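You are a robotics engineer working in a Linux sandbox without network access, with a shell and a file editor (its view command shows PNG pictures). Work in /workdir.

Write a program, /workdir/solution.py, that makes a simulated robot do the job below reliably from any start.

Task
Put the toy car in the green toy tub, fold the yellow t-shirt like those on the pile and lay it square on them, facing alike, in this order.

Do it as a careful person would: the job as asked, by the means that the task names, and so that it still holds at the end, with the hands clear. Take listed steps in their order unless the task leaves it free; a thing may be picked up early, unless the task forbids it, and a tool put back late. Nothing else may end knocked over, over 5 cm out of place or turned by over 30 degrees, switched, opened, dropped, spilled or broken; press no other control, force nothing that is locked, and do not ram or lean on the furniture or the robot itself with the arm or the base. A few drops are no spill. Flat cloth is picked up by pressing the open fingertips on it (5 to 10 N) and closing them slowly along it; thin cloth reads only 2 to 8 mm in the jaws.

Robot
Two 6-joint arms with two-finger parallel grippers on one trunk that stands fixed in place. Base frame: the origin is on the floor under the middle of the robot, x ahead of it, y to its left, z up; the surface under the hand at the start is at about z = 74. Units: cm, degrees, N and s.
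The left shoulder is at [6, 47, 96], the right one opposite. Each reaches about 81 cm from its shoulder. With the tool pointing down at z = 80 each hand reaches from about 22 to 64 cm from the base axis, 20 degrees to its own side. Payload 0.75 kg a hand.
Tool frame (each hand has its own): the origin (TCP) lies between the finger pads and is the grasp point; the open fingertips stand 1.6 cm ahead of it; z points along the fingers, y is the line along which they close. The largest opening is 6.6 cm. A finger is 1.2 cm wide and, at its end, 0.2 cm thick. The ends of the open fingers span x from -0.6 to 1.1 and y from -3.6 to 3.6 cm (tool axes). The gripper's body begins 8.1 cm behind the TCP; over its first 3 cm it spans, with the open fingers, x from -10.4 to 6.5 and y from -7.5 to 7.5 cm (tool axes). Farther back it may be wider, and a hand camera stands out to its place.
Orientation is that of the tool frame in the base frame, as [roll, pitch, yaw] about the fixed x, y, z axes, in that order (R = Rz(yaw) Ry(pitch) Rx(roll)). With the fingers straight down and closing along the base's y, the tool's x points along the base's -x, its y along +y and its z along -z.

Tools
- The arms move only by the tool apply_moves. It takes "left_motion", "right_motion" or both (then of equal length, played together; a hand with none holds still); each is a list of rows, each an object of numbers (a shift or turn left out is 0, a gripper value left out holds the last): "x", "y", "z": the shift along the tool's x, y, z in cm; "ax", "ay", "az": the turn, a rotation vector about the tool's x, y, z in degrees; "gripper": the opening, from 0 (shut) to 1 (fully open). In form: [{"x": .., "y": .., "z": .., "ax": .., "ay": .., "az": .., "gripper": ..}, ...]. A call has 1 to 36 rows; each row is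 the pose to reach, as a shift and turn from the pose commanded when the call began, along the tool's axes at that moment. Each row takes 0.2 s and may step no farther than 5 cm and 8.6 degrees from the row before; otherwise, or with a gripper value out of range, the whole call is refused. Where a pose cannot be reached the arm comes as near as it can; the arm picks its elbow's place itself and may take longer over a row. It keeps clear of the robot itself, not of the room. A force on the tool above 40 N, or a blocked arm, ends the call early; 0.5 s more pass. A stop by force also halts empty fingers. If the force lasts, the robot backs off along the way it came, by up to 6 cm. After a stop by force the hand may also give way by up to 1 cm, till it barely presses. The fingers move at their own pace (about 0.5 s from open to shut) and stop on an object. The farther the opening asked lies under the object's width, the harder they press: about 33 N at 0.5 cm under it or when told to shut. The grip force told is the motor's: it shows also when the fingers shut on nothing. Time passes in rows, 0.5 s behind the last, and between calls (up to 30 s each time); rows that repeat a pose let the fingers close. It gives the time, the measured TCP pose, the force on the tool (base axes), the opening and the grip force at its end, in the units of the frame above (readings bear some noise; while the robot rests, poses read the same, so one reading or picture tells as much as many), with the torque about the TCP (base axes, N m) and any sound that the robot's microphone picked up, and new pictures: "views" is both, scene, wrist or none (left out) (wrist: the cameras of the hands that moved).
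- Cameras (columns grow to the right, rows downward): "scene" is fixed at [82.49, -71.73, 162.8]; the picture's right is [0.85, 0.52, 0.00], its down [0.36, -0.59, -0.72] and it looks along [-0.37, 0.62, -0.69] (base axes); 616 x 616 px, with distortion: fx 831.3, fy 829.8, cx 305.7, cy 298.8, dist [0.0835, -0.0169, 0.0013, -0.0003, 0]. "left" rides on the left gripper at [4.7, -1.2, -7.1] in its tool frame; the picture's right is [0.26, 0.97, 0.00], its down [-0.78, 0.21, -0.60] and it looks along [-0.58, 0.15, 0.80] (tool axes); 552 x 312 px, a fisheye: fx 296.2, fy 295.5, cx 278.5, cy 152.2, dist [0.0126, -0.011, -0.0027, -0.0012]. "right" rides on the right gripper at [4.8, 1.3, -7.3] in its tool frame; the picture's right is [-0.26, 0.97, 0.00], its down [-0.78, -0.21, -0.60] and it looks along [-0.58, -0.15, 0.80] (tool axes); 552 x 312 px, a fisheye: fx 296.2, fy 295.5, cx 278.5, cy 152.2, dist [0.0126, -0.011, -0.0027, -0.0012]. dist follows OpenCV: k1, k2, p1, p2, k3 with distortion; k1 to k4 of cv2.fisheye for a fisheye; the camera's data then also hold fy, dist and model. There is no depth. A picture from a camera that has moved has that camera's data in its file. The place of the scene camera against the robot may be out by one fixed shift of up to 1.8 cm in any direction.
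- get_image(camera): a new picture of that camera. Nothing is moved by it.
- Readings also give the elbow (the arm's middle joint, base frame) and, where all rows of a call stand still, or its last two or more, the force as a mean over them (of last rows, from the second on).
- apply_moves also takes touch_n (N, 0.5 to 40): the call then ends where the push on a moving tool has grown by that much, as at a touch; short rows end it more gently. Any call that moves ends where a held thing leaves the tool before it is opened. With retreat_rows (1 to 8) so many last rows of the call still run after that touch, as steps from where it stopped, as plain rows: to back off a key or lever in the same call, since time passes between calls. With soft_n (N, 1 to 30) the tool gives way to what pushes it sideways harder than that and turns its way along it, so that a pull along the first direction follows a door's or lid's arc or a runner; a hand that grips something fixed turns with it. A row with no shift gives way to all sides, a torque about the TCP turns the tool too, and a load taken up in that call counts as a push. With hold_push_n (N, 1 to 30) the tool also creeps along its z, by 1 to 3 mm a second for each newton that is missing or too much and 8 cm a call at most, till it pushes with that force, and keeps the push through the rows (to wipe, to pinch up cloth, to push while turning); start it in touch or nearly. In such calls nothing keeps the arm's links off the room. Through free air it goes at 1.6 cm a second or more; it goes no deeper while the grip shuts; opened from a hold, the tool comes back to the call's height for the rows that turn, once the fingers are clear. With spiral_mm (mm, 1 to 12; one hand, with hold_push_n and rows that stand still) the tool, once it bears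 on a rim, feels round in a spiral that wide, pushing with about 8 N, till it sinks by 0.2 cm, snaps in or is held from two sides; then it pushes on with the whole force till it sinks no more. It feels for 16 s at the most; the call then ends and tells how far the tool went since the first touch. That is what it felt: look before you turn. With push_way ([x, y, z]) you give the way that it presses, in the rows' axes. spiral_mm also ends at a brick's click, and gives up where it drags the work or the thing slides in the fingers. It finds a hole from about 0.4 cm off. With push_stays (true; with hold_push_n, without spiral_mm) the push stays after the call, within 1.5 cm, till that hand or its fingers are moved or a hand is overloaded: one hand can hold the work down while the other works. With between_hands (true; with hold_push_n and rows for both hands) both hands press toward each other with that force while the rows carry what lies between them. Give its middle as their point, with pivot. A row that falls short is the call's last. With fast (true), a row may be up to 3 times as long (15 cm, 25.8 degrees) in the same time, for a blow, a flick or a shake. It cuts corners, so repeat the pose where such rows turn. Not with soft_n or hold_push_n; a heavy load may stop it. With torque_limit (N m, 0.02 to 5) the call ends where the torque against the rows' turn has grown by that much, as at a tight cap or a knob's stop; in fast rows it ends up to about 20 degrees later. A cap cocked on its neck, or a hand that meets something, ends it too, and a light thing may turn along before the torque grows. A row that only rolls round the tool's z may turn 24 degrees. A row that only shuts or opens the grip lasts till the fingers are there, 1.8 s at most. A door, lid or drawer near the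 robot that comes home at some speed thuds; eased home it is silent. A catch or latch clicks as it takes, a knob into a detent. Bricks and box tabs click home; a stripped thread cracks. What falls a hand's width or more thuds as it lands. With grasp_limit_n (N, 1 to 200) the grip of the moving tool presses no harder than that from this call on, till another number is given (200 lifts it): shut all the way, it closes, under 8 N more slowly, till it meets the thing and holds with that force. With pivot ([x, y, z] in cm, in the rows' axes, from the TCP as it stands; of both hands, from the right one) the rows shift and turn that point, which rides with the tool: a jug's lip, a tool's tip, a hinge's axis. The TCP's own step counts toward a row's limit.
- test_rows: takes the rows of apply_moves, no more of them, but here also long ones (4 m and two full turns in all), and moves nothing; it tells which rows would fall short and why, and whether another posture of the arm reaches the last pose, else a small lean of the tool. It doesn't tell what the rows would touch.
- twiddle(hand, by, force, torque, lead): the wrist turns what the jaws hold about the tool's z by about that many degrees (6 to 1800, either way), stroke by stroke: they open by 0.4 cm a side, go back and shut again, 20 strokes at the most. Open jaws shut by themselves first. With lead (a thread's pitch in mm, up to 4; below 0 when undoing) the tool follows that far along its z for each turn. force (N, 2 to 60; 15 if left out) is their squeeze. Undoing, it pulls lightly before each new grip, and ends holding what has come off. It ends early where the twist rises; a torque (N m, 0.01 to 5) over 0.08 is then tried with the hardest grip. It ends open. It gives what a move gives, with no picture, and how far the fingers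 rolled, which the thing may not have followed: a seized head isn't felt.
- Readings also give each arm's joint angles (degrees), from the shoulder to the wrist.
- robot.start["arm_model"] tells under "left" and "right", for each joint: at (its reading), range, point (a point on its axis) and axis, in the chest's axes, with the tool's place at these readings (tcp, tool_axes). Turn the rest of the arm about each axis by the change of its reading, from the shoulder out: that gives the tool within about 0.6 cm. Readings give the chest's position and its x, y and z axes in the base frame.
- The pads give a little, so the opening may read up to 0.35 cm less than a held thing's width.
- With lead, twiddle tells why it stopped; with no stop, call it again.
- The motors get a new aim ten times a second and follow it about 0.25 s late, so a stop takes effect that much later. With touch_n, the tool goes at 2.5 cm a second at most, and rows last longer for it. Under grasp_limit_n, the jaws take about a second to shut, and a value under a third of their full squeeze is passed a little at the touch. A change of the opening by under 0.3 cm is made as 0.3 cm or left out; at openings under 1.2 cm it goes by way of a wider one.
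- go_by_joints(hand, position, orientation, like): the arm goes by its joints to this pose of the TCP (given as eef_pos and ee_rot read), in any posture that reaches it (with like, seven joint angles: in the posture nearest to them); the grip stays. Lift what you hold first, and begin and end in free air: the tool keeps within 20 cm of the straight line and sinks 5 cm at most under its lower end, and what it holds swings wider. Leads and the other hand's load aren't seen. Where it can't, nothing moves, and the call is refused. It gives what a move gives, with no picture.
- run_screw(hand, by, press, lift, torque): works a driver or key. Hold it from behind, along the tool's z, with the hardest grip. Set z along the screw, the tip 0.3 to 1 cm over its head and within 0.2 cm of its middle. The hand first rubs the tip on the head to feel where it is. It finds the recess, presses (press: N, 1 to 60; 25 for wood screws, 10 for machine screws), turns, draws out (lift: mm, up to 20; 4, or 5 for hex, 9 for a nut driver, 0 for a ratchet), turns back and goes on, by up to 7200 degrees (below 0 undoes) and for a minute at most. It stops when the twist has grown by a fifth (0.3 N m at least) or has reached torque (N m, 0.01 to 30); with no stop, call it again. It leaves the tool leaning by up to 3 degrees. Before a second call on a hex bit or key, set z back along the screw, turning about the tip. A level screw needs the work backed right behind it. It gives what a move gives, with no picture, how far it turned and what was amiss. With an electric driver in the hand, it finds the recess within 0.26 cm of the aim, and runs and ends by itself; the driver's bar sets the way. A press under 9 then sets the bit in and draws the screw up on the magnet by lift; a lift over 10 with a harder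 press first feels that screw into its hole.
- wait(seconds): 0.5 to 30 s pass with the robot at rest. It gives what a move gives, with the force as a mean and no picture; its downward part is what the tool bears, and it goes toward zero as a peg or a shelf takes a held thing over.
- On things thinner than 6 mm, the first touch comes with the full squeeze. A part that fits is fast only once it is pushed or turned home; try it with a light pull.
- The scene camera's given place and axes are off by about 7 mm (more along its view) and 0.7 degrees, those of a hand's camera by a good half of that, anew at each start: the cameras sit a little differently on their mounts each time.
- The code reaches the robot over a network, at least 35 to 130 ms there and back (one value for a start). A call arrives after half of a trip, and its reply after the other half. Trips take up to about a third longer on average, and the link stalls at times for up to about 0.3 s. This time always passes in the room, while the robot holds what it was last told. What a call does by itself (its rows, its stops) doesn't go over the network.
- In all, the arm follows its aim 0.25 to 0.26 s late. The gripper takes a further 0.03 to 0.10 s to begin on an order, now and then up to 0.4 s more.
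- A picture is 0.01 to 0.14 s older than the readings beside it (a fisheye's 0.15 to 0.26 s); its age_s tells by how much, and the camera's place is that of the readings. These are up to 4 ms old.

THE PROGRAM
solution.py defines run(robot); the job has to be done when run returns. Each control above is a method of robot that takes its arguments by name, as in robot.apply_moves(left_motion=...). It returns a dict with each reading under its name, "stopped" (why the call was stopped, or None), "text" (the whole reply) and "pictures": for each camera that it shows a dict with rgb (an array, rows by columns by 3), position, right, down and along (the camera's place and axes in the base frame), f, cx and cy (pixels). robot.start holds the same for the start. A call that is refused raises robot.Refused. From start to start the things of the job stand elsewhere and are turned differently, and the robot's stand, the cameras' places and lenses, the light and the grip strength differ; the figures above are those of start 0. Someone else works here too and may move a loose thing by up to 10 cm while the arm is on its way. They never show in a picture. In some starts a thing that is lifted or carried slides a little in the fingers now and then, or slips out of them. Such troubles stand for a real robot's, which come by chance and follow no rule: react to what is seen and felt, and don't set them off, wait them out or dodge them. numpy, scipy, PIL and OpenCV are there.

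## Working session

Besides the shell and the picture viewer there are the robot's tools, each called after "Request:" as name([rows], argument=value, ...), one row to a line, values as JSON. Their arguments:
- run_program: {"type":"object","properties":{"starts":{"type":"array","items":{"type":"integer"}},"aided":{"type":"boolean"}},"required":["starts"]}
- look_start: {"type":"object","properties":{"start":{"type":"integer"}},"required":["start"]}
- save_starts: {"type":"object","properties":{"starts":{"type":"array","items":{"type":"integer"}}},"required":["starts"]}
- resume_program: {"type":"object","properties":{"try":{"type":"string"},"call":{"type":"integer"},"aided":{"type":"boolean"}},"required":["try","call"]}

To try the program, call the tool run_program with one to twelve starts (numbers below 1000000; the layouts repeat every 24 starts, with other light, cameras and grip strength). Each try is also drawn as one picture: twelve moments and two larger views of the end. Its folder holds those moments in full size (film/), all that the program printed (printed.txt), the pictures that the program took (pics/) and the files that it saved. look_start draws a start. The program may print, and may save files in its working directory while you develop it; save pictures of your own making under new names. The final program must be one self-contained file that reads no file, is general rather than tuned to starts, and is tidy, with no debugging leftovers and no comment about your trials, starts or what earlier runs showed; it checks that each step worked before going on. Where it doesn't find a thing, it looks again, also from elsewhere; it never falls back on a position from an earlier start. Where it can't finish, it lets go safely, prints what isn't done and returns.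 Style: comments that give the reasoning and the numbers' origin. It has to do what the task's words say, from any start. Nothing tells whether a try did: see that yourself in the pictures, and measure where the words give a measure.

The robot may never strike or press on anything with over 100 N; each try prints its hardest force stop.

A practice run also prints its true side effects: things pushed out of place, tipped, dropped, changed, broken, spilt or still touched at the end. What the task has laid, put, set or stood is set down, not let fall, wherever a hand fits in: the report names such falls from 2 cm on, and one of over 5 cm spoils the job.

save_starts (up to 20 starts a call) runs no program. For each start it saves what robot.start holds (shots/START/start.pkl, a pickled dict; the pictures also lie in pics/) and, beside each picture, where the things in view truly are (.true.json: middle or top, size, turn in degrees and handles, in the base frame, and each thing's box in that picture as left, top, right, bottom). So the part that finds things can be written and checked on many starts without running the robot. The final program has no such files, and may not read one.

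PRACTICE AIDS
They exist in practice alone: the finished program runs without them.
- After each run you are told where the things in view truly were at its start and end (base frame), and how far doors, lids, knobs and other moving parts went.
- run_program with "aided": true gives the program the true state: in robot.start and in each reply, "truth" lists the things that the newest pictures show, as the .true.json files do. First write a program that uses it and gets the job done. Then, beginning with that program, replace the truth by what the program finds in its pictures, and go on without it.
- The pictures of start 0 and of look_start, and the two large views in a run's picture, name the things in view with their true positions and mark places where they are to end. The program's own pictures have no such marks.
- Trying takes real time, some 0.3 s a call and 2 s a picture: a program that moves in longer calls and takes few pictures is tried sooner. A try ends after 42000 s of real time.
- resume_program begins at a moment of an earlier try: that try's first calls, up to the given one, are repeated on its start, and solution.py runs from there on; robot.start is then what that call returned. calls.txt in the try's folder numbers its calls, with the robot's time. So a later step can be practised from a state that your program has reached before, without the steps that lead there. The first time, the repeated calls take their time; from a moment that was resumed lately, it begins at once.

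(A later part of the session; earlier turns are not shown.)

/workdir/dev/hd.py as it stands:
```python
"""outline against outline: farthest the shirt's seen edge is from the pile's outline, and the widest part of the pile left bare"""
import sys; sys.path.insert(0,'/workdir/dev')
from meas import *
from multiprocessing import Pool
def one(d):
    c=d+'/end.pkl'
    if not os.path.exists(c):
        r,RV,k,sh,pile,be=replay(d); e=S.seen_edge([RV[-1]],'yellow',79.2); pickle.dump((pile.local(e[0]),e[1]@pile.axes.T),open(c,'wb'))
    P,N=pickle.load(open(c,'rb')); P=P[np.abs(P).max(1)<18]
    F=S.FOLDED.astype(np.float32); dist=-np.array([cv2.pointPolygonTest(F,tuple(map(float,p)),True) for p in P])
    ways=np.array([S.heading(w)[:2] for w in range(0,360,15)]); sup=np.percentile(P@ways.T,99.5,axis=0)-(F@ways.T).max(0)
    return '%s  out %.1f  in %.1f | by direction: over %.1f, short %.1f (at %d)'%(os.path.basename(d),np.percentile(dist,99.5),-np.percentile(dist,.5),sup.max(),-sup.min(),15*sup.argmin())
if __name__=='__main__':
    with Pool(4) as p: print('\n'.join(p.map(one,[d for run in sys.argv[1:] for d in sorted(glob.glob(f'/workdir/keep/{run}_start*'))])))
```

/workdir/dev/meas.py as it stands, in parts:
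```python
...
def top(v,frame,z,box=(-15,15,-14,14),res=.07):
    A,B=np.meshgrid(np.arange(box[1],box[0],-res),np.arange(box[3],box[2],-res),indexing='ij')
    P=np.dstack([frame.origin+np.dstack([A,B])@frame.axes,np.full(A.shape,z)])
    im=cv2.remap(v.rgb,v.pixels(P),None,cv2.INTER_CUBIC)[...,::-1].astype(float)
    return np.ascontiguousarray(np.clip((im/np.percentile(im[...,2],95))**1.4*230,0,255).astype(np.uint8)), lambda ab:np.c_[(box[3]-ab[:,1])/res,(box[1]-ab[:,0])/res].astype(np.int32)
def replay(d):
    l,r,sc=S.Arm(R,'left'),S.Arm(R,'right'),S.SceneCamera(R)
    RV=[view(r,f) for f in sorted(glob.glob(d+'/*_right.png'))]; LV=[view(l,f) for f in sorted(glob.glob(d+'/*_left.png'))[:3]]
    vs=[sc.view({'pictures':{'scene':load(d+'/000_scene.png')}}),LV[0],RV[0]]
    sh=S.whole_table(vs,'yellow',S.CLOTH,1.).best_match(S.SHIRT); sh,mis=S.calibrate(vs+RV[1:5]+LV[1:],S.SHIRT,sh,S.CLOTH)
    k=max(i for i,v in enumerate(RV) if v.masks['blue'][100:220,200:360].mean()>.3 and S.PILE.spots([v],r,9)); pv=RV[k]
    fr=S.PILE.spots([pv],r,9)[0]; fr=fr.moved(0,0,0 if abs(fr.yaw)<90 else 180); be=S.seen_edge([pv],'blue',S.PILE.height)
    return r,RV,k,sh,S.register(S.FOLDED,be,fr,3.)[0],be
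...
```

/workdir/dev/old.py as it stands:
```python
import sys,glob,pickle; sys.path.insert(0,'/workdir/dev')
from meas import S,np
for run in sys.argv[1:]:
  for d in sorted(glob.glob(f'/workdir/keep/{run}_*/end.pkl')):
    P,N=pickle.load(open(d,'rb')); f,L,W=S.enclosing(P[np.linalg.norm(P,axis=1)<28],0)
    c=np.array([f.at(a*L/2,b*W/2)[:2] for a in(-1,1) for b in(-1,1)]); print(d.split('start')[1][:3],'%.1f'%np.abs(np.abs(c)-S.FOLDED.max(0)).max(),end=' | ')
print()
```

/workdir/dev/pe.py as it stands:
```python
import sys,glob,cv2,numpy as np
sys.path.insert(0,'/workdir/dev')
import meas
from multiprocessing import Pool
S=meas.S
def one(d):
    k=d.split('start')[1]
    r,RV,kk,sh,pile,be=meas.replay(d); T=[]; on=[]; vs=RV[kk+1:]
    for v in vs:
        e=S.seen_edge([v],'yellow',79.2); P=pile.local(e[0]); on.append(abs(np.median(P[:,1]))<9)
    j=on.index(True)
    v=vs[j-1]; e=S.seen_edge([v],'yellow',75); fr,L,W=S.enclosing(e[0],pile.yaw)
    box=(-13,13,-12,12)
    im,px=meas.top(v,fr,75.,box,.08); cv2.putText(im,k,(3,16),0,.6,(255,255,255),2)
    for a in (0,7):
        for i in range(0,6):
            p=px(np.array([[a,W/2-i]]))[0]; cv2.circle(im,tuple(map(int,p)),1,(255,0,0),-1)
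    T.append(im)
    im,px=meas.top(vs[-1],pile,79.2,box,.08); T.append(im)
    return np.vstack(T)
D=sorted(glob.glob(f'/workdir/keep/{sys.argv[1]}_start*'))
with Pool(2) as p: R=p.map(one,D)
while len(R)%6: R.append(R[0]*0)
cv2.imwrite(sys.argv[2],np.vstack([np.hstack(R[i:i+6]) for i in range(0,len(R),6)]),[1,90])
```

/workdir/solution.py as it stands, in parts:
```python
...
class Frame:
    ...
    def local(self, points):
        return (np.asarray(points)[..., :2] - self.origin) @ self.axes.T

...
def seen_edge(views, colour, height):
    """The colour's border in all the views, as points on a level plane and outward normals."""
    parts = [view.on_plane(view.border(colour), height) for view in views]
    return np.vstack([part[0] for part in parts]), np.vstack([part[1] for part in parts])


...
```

Request:
run_program(starts=[468,469,470,471,472,473,474,475,476,477,478,479])

```text
start 468: the program ran to its end; ended at 334 s after 176 calls; force stops 0; side effects: none; picture: runs/104_start468/film.png
truly, at the start (base frame, cm): toy car middle [36.8, 17.9, 76.2], turned -102.0 degrees; toy tub top [49.9, 28.8, 74.4], turned -71.0 degrees; yellow t-shirt middle [48.1, -13.9, 74.2], its own corners (two of the hem, then the upper outer ends) [[27.2, -33.3, 74.2], [23.1, -0.2, 74.2], [56.4, 12.5, 74.3], [62.6, -37.6, 74.3]], the middle of its top edge [68.2, -11.5, 74.2], 100% lying open; green toy tub middle [49.9, 28.8, 76.2], turned -71.0 degrees
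truly, at the end (base frame, cm): toy car middle [50.2, 28.5, 76.6], turned -70.0 degrees; toy tub top [49.9, 28.8, 74.4], turned -71.0 degrees; yellow t-shirt middle [39.0, -51.4, 79.6], its own corners (two of the hem, then the upper outer ends) [[47.2, -53.9, 78.4], [45.4, -57.0, 78.6], [45.3, -47.3, 79.0], [43.5, -56.0, 80.5]], the middle of its top edge [49.2, -55.1, 78.7], 26% lying open; folded blue t-shirt middle [40.0, -51.6, 77.1], turned -111.0 degrees; folded red t-shirt middle [40.9, -51.2, 75.0], turned -114.0 degrees; green toy tub middle [49.9, 28.8, 76.2], turned -71.0 degrees
The shirt is folded to 22.0 x 18.6 cm and lies within 1.3 cm of the pile's edges.

start 469: the program ran to its end; ended at 303 s after 157 calls; force stops 0; side effects: none; picture: runs/104_start469/film.png
truly, at the start (base frame, cm): toy car middle [36.4, 13.4, 76.2], turned 7.0 degrees; toy tub top [49.7, 11.8, 74.4], turned -99.0 degrees; yellow t-shirt middle [48.1, -23.9, 74.2], its own corners (two of the hem, then the upper outer ends) [[27.2, -43.3, 74.2], [23.1, -10.2, 74.2], [56.4, 2.5, 74.3], [62.6, -47.6, 74.3]], the middle of its top edge [68.2, -21.5, 74.2], 100% lying open; green toy tub middle [49.7, 11.8, 76.2], turned -99.0 degrees; folded blue t-shirt middle [41.8, -63.9, 77.1], turned -75.0 degrees; folded red t-shirt middle [42.8, -62.7, 75.0], turned -78.0 degrees
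truly, at the end (base frame, cm): toy car middle [49.5, 11.6, 76.6], turned 80.0 degrees; toy tub top [49.7, 11.8, 74.4], turned -99.0 degrees; yellow t-shirt middle [41.6, -63.7, 79.7], its own corners (two of the hem, then the upper outer ends) [[49.8, -58.9, 79.2], [50.4, -61.7, 78.8], [45.8, -58.5, 79.4], [46.9, -67.3, 81.6]], the middle of its top edge [51.4, -61.9, 78.7], 23% lying open; folded blue t-shirt middle [41.8, -63.9, 77.1], turned -75.0 degrees; folded red t-shirt middle [42.8, -62.7, 75.0], turned -78.0 degrees; green toy tub middle [49.7, 11.8, 76.2], turned -99.0 degrees
The shirt is folded to 21.0 x 17.3 cm and lies within 1.9 cm of the pile's edges.

start 470: the program ran to its end; ended at 302 s after 154 calls; force stops 0; side effects: none; picture: runs/104_start470/film.png
truly, at the start (base frame, cm): toy car middle [33.0, 9.9, 76.2], turned 150.0 degrees; toy tub top [46.3, 10.5, 74.4], turned -102.0 degrees; yellow t-shirt middle [58.0, -24.0, 74.2], its own corners (two of the hem, then the upper outer ends) [[36.9, -43.2, 74.2], [33.1, -10.1, 74.2], [66.5, 2.4, 74.3], [72.3, -47.8, 74.3]], the middle of its top edge [78.2, -21.7, 74.2], 100% lying open; green toy tub middle [46.3, 10.5, 76.2], turned -102.0 degrees
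truly, at the end (base frame, cm): toy car middle [46.3, 10.7, 76.6], turned 78.0 degrees; toy tub top [46.3, 10.5, 74.4], turned -102.0 degrees; yellow t-shirt middle [50.0, -62.1, 79.5], its own corners (two of the hem, then the upper outer ends) [[58.9, -58.4, 78.9], [58.6, -64.8, 78.8], [52.2, -56.0, 79.4], [55.3, -64.9, 80.1]], the middle of its top edge [60.7, -60.0, 78.3], 27% lying open; folded blue t-shirt middle [50.7, -61.8, 77.1], turned -78.0 degrees; green toy tub middle [46.3, 10.5, 76.2], turned -102.0 degrees; folded red t-shirt middle [51.7, -60.6, 75.0], turned -80.0 degrees
The shirt is folded to 21.9 x 18.5 cm and lies within 1.3 cm of the pile's edges.

start 471: the program ran to its end; ended at 293 s after 153 calls; force stops 0; side effects: none; picture: runs/104_start471/film.png
truly, at the start (base frame, cm): toy car middle [33.0, 16.2, 76.2], turned 123.0 degrees; toy tub top [46.3, 15.7, 74.4], turned -114.0 degrees; yellow t-shirt middle [53.1, -18.9, 74.2], its own corners (two of the hem, then the upper outer ends) [[32.2, -38.3, 74.2], [28.1, -5.2, 74.2], [61.4, 7.5, 74.3], [67.6, -42.6, 74.3]], the middle of its top edge [73.2, -16.5, 74.2], 100% lying open; green toy tub middle [46.3, 15.7, 76.2], turned -114.0 degrees; folded blue t-shirt middle [43.3, -59.8, 77.1], turned -87.0 degrees; folded red t-shirt middle [44.4, -59.2, 75.0], turned -89.0 degrees
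truly, at the end (base frame, cm): toy car middle [45.9, 14.3, 76.6], turned -114.0 degrees; toy tub top [46.3, 15.7, 74.4], turned -114.0 degrees; yellow t-shirt middle [42.8, -59.5, 79.7], its own corners (two of the hem, then the upper outer ends) [[50.8, -60.6, 78.5], [51.3, -62.7, 78.5], [46.8, -55.3, 79.1], [47.8, -63.2, 80.6]], the middle of its top edge [53.8, -59.1, 78.3], 26% lying open; folded blue t-shirt middle [43.3, -59.8, 77.1], turned -87.0 degrees; green toy tub middle [46.3, 15.7, 76.2], turned -114.0 degrees; folded red t-shirt middle [44.4, -59.2, 75.0], turned -89.0 degrees
The shirt is folded to 21.6 x 18.4 cm and lies within 1.7 cm of the pile's edges.

start 472: the program ran to its end; ended at 281 s after 157 calls; force stops 0; side effects: none; picture: runs/104_start472/film.png
truly, at the start (base frame, cm): toy car middle [36.5, 7.2, 76.2], turned 20.0 degrees; toy tub top [56.4, 10.5, 74.4], turned -89.0 degrees; yellow t-shirt middle [48.1, -28.9, 74.2], its own corners (two of the hem, then the upper outer ends) [[27.2, -48.3, 74.2], [23.1, -15.2, 74.2], [56.4, -2.5, 74.3], [62.6, -52.6, 74.3]], the middle of its top edge [68.2, -26.5, 74.2], 100% lying open; green toy tub middle [56.4, 10.5, 76.2], turned -89.0 degrees; folded blue t-shirt middle [41.4, -64.3, 77.1], turned -95.0 degrees; folded red t-shirt middle [42.4, -64.5, 75.0], turned -98.0 degrees
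truly, at the end (base frame, cm): toy car middle [56.0, 10.5, 76.6], turned 90.0 degrees; toy tub top [56.4, 10.5, 74.4], turned -89.0 degrees; yellow t-shirt middle [40.9, -64.0, 79.6], its own corners (two of the hem, then the upper outer ends) [[48.9, -63.7, 78.8], [46.8, -66.2, 78.3], [45.9, -57.6, 79.7], [46.9, -67.9, 81.2]], the middle of its top edge [51.1, -65.3, 78.6], 25% lying open; folded blue t-shirt middle [41.4, -64.3, 77.1], turned -95.0 degrees; folded red t-shirt middle [42.4, -64.5, 75.0], turned -98.0 degrees; green toy tub middle [56.4, 10.5, 76.2], turned -89.0 degrees
The shirt is folded to 21.9 x 17.9 cm and lies within 1.6 cm of the pile's edges.

start 473: the program ran to its end; ended at 295 s after 157 calls; force stops 0; side effects: none; picture: runs/104_start473/film.png
truly, at the start (base frame, cm): toy car middle [36.5, 15.7, 76.2], turned 119.0 degrees; toy tub top [49.0, 10.8, 74.4], turned -87.0 degrees; yellow t-shirt middle [55.7, -24.0, 74.2], its own corners (two of the hem, then the upper outer ends) [[36.0, -44.6, 74.2], [29.9, -11.9, 74.2], [62.3, 2.9, 74.3], [71.7, -46.7, 74.3]], the middle of its top edge [75.6, -20.2, 74.2], 100% lying open; green toy tub middle [49.0, 10.8, 76.2], turned -87.0 degrees
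truly, at the end (base frame, cm): toy car middle [49.0, 10.6, 76.6], turned 92.0 degrees; toy tub top [49.0, 10.8, 74.4], turned -87.0 degrees; yellow t-shirt middle [52.3, -64.7, 79.7], its own corners (two of the hem, then the upper outer ends) [[62.1, -66.1, 78.8], [58.4, -64.5, 79.2], [57.1, -59.6, 79.4], [57.6, -68.4, 80.6]], the middle of its top edge [63.2, -62.6, 78.4], 26% lying open; green toy tub middle [49.0, 10.8, 76.2], turned -87.0 degrees; folded blue t-shirt middle [52.7, -63.4, 77.1], turned -83.0 degrees; folded red t-shirt middle [53.9, -62.5, 75.0], turned -86.0 degrees
The shirt is folded to 21.8 x 19.2 cm and lies within 2.3 cm of the pile's edges.

start 474: the program ran to its end; ended at 279 s after 150 calls; force stops 0; side effects: none; picture: runs/104_start474/film.png
truly, at the start (base frame, cm): toy car middle [37.7, 12.3, 76.2], turned -46.0 degrees; toy tub top [61.2, 23.3, 74.4], turned -62.0 degrees; yellow t-shirt middle [53.1, -18.9, 74.2], its own corners (two of the hem, then the upper outer ends) [[32.2, -38.3, 74.2], [28.1, -5.2, 74.2], [61.4, 7.5, 74.3], [67.6, -42.6, 74.3]], the middle of its top edge [73.2, -16.5, 74.2], 100% lying open; green toy tub middle [61.2, 23.3, 76.2], turned -62.0 degrees
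truly, at the end (base frame, cm): toy car middle [61.6, 22.9, 76.6], turned 118.0 degrees; toy tub top [61.2, 23.3, 74.4], turned -62.0 degrees; yellow t-shirt middle [41.7, -60.2, 79.6], its own corners (two of the hem, then the upper outer ends) [[50.1, -55.5, 79.7], [50.8, -60.2, 79.6], [45.0, -54.8, 79.6], [48.2, -61.2, 80.7]], the middle of its top edge [52.4, -58.2, 78.8], 25% lying open; folded blue t-shirt middle [42.4, -60.2, 77.1], turned -77.0 degrees; folded red t-shirt middle [43.4, -58.9, 75.0], turned -79.0 degrees; green toy tub middle [61.2, 23.3, 76.2], turned -62.0 degrees
The shirt is folded to 22.0 x 19.0 cm and lies within 1.5 cm of the pile's edges.

start 475: the program ran to its end; ended at 277 s after 146 calls; force stops 0; side effects: none; picture: runs/104_start475/film.png
truly, at the start (base frame, cm): toy car middle [33.2, 13.9, 76.2], turned 155.0 degrees; toy tub top [56.4, 13.8, 74.4], turned -86.0 degrees; yellow t-shirt middle [54.5, -22.8, 74.2], its own corners (two of the hem, then the upper outer ends) [[33.4, -42.0, 74.2], [29.6, -8.9, 74.2], [63.1, 3.5, 74.3], [68.7, -46.6, 74.3]], the middle of its top edge [74.7, -20.6, 74.2], 100% lying open; green toy tub middle [56.4, 13.8, 76.2], turned -86.0 degrees
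truly, at the end (base frame, cm): toy car middle [56.3, 13.7, 76.6], turned 94.0 degrees; toy tub top [56.4, 13.8, 74.4], turned -86.0 degrees; yellow t-shirt middle [44.8, -66.3, 79.8], its own corners (two of the hem, then the upper outer ends) [[51.2, -69.5, 78.5], [52.4, -70.9, 79.4], [51.4, -64.0, 80.4], [48.5, -72.5, 81.3]], the middle of its top edge [54.9, -71.2, 79.2], 25% lying open; folded blue t-shirt middle [45.2, -66.8, 77.1], turned -104.0 degrees; folded red t-shirt middle [46.2, -66.8, 75.0], turned -106.0 degrees; green toy tub middle [56.4, 13.8, 76.2], turned -86.0 degrees
The shirt is folded to 22.0 x 18.0 cm and lies within 1.7 cm of the pile's edges.

start 476: the program ran to its end; ended at 318 s after 168 calls; force stops 0; side effects: none; picture: runs/104_start476/film.png
truly, at the start (base frame, cm): toy car middle [41.7, 21.5, 76.2], turned -153.0 degrees; toy tub top [59.2, 24.4, 74.4], turned -94.0 degrees; yellow t-shirt middle [58.1, -18.9, 74.2], its own corners (two of the hem, then the upper outer ends) [[37.2, -38.3, 74.2], [33.1, -5.2, 74.2], [66.4, 7.5, 74.3], [72.6, -42.6, 74.3]], the middle of its top edge [78.2, -16.5, 74.2], 100% lying open; green toy tub middle [59.2, 24.4, 76.2], turned -94.0 degrees
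truly, at the end (base frame, cm): toy car middle [58.8, 24.5, 76.6], turned -95.0 degrees; toy tub top [59.2, 24.4, 74.4], turned -94.0 degrees; yellow t-shirt middle [47.2, -54.9, 79.5], its own corners (two of the hem, then the upper outer ends) [[56.4, -56.6, 78.6], [53.0, -57.7, 79.2], [50.7, -49.6, 79.2], [53.4, -57.9, 79.9]], the middle of its top edge [59.2, -53.8, 78.3], 27% lying open; folded blue t-shirt middle [48.8, -54.6, 77.1], turned -88.0 degrees; folded red t-shirt middle [49.8, -54.1, 75.0], turned -91.0 degrees; green toy tub middle [59.2, 24.4, 76.2], turned -94.0 degrees
The shirt is folded to 22.7 x 19.7 cm and lies within 1.3 cm of the pile's edges.

start 477: the program ran to its end; ended at 356 s after 184 calls; force stops 0; side effects: none; picture: runs/104_start477/film.png
truly, at the start (base frame, cm): toy car middle [33.4, 9.0, 76.2], turned 15.0 degrees; toy tub top [48.9, 27.4, 74.4], turned -120.0 degrees; yellow t-shirt middle [48.1, -13.9, 74.2], its own corners (two of the hem, then the upper outer ends) [[27.2, -33.3, 74.2], [23.1, -0.2, 74.2], [56.4, 12.5, 74.3], [62.6, -37.6, 74.3]], the middle of its top edge [68.2, -11.5, 74.2], 100% lying open; green toy tub middle [48.9, 27.4, 76.2], turned -120.0 degrees
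truly, at the end (base frame, cm): toy car middle [49.1, 27.1, 76.6], turned 56.0 degrees; toy tub top [48.9, 27.4, 74.4], turned -120.0 degrees; yellow t-shirt middle [41.9, -54.5, 79.8], its own corners (two of the hem, then the upper outer ends) [[39.5, -50.8, 80.0], [47.8, -54.4, 78.3], [45.0, -47.6, 80.1], [48.7, -57.0, 80.7]], the middle of its top edge [52.4, -51.4, 78.3], 25% lying open; folded blue t-shirt middle [42.4, -55.0, 77.1], turned -71.0 degrees; green toy tub middle [48.9, 27.4, 76.2], turned -120.0 degrees; folded red t-shirt middle [43.3, -54.0, 75.0], turned -74.0 degrees
The shirt is folded to 21.7 x 18.3 cm and lies within 1.5 cm of the pile's edges.

start 478: the program ran to its end; ended at 305 s after 159 calls; force stops 0; side effects: none; picture: runs/104_start478/film.png
truly, at the start (base frame, cm): toy car middle [35.0, 0.7, 76.2], turned -21.0 degrees; toy tub top [57.2, 11.8, 74.4], turned -91.0 degrees; yellow t-shirt middle [53.1, -23.9, 74.2], its own corners (two of the hem, then the upper outer ends) [[32.2, -43.3, 74.2], [28.1, -10.2, 74.2], [61.4, 2.5, 74.3], [67.6, -47.6, 74.3]], the middle of its top edge [73.2, -21.5, 74.2], 100% lying open; green toy tub middle [57.2, 11.8, 76.2], turned -91.0 degrees
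truly, at the end (base frame, cm): toy car middle [57.2, 12.1, 76.6], turned -94.0 degrees; toy tub top [57.2, 11.8, 74.4], turned -91.0 degrees; yellow t-shirt middle [49.5, -70.1, 79.6], its own corners (two of the hem, then the upper outer ends) [[59.4, -66.5, 78.6], [58.1, -68.2, 80.0], [53.9, -66.4, 79.6], [55.1, -71.8, 79.7]], the middle of its top edge [59.8, -66.8, 79.3], 25% lying open; folded blue t-shirt middle [49.7, -69.3, 77.1], turned -77.0 degrees; folded red t-shirt middle [50.7, -67.9, 75.0], turned -79.0 degrees; green toy tub middle [57.2, 11.8, 76.2], turned -91.0 degrees
The shirt is folded to 21.6 x 18.1 cm and lies within 1.2 cm of the pile's edges.

start 479: the program ran to its end; ended at 292 s after 155 calls; force stops 0; side effects: none; picture: runs/104_start479/film.png
truly, at the start (base frame, cm): toy car middle [34.0, 2.9, 76.2], turned 119.0 degrees; toy tub top [49.0, 14.5, 74.4], turned -65.0 degrees; yellow t-shirt middle [47.6, -24.0, 74.2], its own corners (two of the hem, then the upper outer ends) [[27.6, -44.3, 74.2], [22.0, -11.5, 74.2], [54.6, 2.8, 74.3], [63.2, -46.9, 74.3]], the middle of its top edge [67.6, -20.5, 74.2], 100% lying open; green toy tub middle [49.0, 14.5, 76.2], turned -65.0 degrees
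truly, at the end (base frame, cm): toy car middle [50.0, 13.7, 76.6], turned -64.0 degrees; toy tub top [49.0, 14.5, 74.4], turned -65.0 degrees; yellow t-shirt middle [41.5, -67.2, 79.6], its own corners (two of the hem, then the upper outer ends) [[49.9, -69.8, 78.8], [47.8, -73.1, 78.4], [47.8, -64.5, 79.6], [43.9, -73.0, 80.9]], the middle of its top edge [50.4, -71.6, 78.7], 25% lying open; green toy tub middle [49.0, 14.5, 76.2], turned -65.0 degrees; folded blue t-shirt middle [42.2, -67.8, 77.1], turned -111.0 degrees; folded red t-shirt middle [43.1, -67.5, 75.0], turned -113.0 degrees
The shirt is folded to 21.9 x 17.9 cm and lies within 1.0 cm of the pile's edges.
```

```bash
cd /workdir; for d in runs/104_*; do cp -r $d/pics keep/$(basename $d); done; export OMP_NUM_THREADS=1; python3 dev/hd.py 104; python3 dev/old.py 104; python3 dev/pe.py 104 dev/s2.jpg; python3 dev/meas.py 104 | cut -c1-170
```

```text
104_start468  out 1.5  in 0.6 | by direction: over 1.3, short 0.2 (at 345)
104_start469  out 1.7  in 7.9 | by direction: over 1.4, short 1.9 (at 345)
104_start470  out 1.4  in 0.5 | by direction: over 1.3, short 0.1 (at 180)
104_start471  out 1.8  in 1.2 | by direction: over 1.7, short 0.7 (at 255)
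104_start472  out 1.8  in 1.5 | by direction: over 1.6, short 1.4 (at 315)
104_start473  out 1.4  in 2.1 | by direction: over 1.3, short 2.3 (at 120)
104_start474  out 1.7  in 1.4 | by direction: over 1.5, short 0.7 (at 345)
104_start475  out 1.9  in 1.8 | by direction: over 1.2, short 1.7 (at 300)
104_start476  out 1.4  in 0.4 | by direction: over 1.3, short 0.0 (at 105)
104_start477  out 1.7  in 1.4 | by direction: over 1.5, short 1.3 (at 255)
104_start478  out 1.3  in 8.1 | by direction: over 1.2, short 0.9 (at 105)
104_start479  out 1.2  in 1.2 | by direction: over 1.0, short 0.9 (at 345)
468 1.1 | 469 1.5 | 470 0.6 | 471 1.6 | 472 0.6 | 473 1.3 | 474 1.5 | 475 1.6 | 476 1.5 | 477 1.5 | 478 0.8 | 479 0.6 | 
468 box 22.0 x 18.6 turn -2.0 mid [ 0.2 -0.3] a -10.9 11.5 left [8.7 8.7 8.9 8.8 8.6] right [9.  9.2 9.2 9.8 9.3] looks 5
469 box 21.0 x 17.3 turn -3.5 mid [ 0.6 -0.2] a -9.8 11.6 left [8.7 8.7 8.3 8.3 7.9] right [7.4 8.2 8.3 9.  8.6] looks 4
470 box 21.9 x 18.5 turn -0.5 mid [ 0.3 -0.2] a -10.8 11.3 left [8.7 8.6 8.8 8.9 9. ] right [8.9 8.9 9.3 9.4 9.4] looks 4
471 box 21.6 x 18.4 turn -4.0 mid [0.7 0.6] a -10.7 11.9 left [9.1 9.3 9.4 9.4 9.3] right [7.7 8.1 8.4 8.8 8.9] looks 4
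472 box 21.9 x 17.9 turn 0.0 mid [ 0.4 -0.1] a -10.5 11.5 left [8.7 8.7 8.7 8.8 8.7] right [7.6 8.1 8.9 8.9 8.2] looks 4
473 box 21.8 x 19.2 turn 0.0 mid [ 0.3 -0.6] a -10.6 11.3 left [6.7 7.5 7.9 8.4 8.9] right [ 9.3  9.8 10.2 10.1  9.7] looks 5
474 box 22.0 x 19.0 turn 2.5 mid [ 0.9 -0.3] a -10.4 11.8 left [8.7 8.9 8.9 9.2 8.9] right [8.2 8.7 9.2 9.7 9.3] looks 4
475 box 22.0 x 18.0 turn -4.0 mid [0.8 0. ] a -10.4 12.1 left [9.6 9.4 9.1 8.8 8.2] right [7.5 7.7 8.8 9.1 7.3] looks 4
476 box 22.7 x 19.7 turn -3.0 mid [0.1 0.1] a -11.6 11.9 left [8.4 8.9 9.  9.2 9.5] right [8.2 8.7 9.8 9.8 9.6] looks 5
477 box 21.7 x 18.3 turn -4.5 mid [0.7 0.2] a -10.6 12.1 left [9.  9.  9.  8.8 8.8] right [7.  7.5 8.1 9.3 9.1] looks 4
478 box 21.6 x 18.1 turn 0.0 mid [ 0.8 -0.7] a -10.1 11.7 left [7.4 7.4 7.6 7.9 8.3] right [9.1 9.1 9.3 9.5 9.8] looks 5
479 box 21.9 x 17.9 turn -2.0 mid [0.1 0.2] a -11.0 11.2 left [9.2 9.1 8.9 8.9 8.7] right [7.8 7.8 8.3 8.9 8.4] looks 4
```

View /workdir/dev/s.jpg

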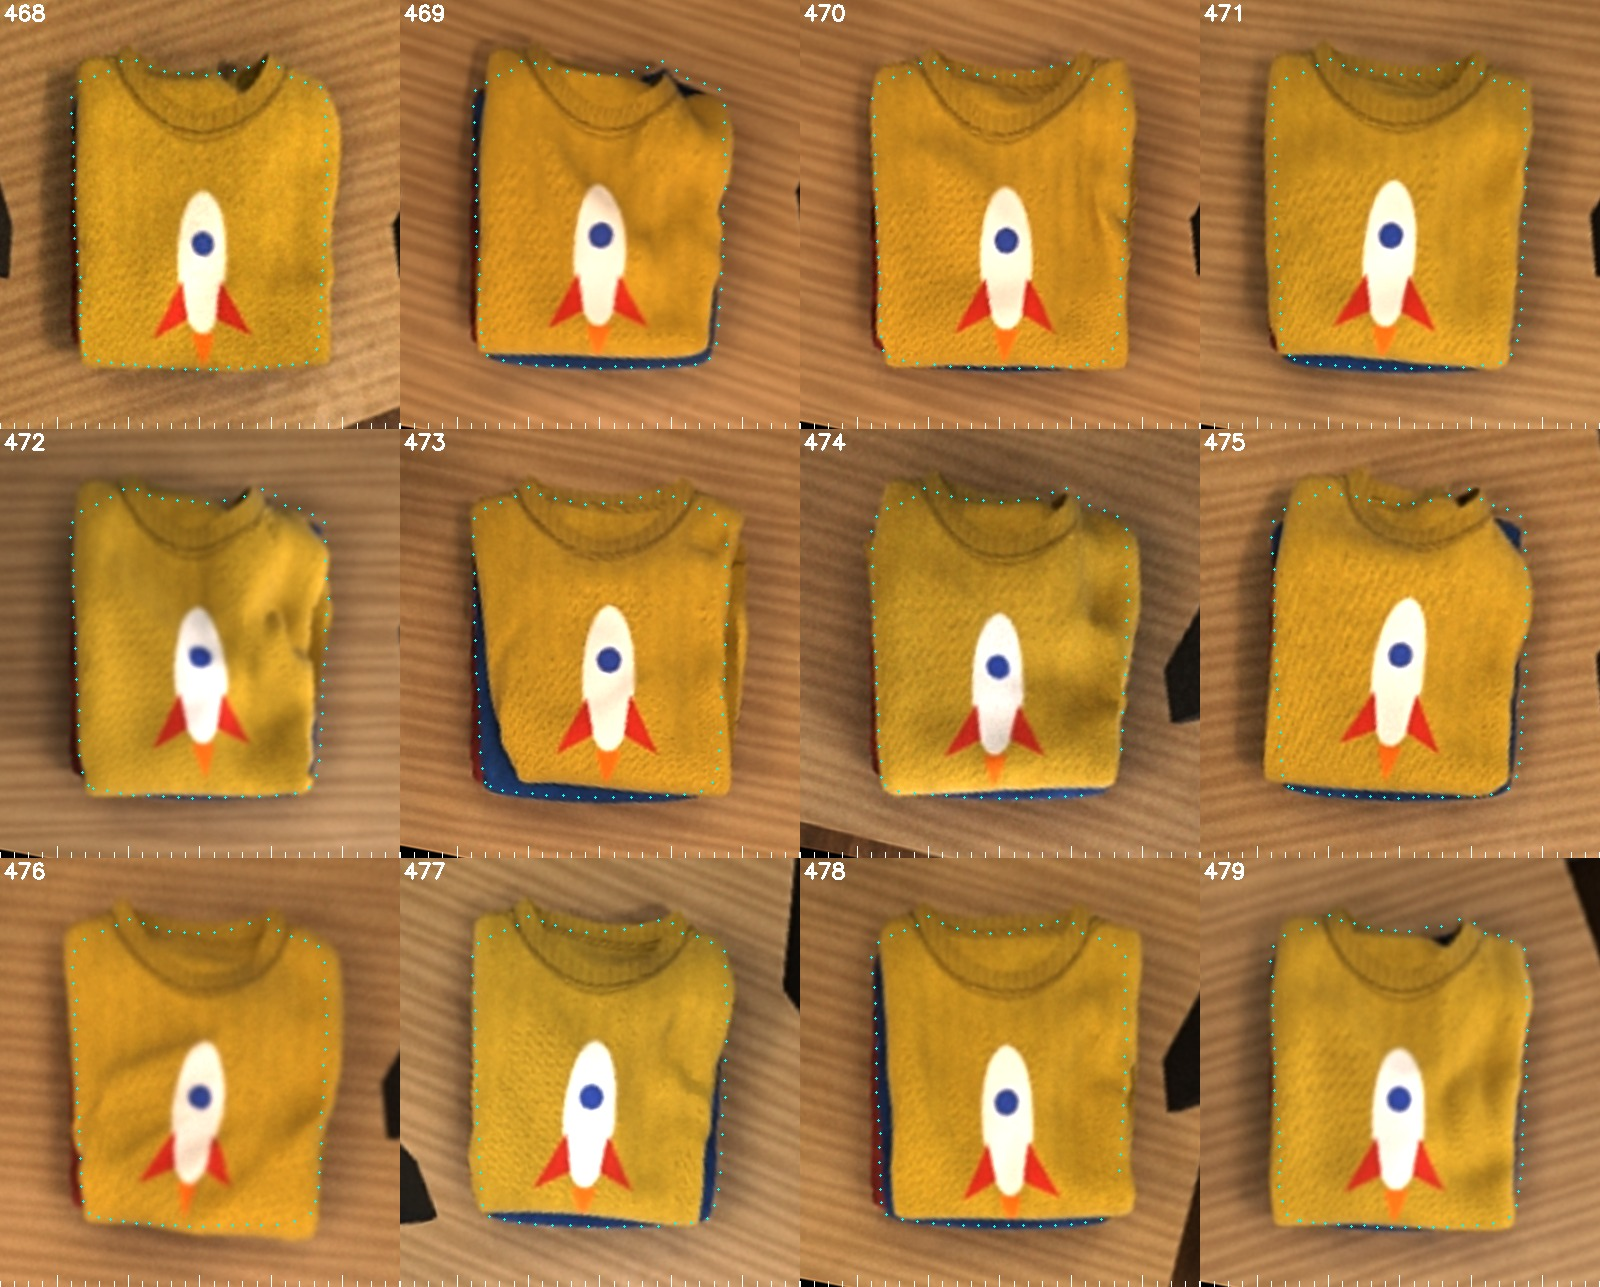

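View /workdir/dev/s2.jpg

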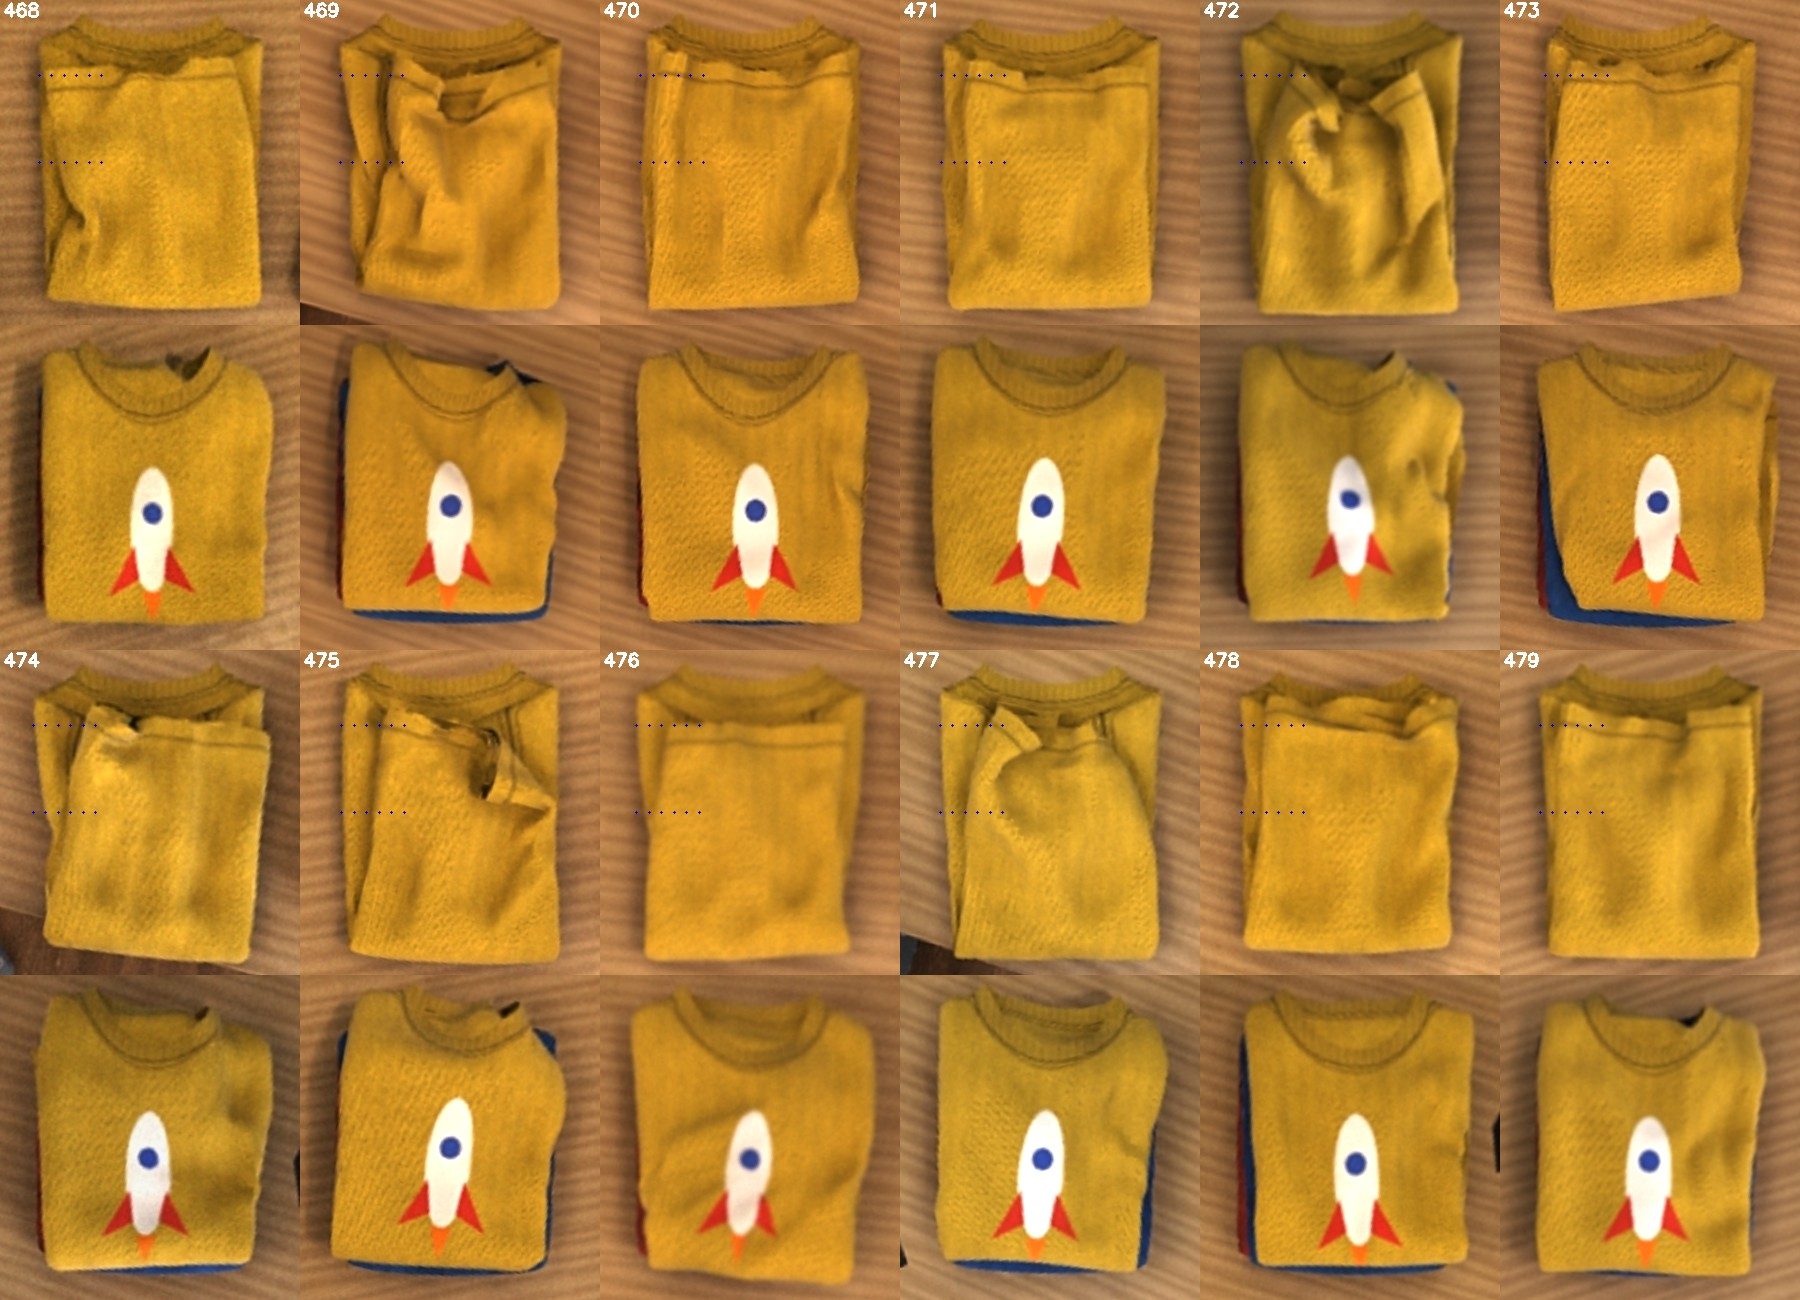

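```bash
cd /workdir; export OMP_NUM_THREADS=1; cat > dev/big2.py <<'E'
import sys,glob,cv2,numpy as np
sys.path.insert(0,'/workdir/dev')
import meas
T=[]
for k in sys.argv[1:]:
    d=sorted(glob.glob(f'/workdir/keep/*_start{k}'))[-1]
    r,RV,kk,sh,pile,be=meas.replay(d)
    im,px=meas.top(RV[-1],pile,79.2,(-13.5,13.5,-12,12),.052); cv2.putText(im,k,(3,20),0,.7,(255,255,255),2)
    for p in px(pile.local(meas.S.seen_edge([RV[-1]],'yellow',79.2)[0])[::4]): cv2.circle(im,tuple(map(int,p)),1,(255,0,255),-1)
    T.append(im)
cv2.imwrite('/workdir/dev/s.jpg',np.hstack(T),[1,93])
E
python3 dev/big2.py 469 472 473 478; cmp solution.py dev/final_104.py && echo same
```

```text
same
```

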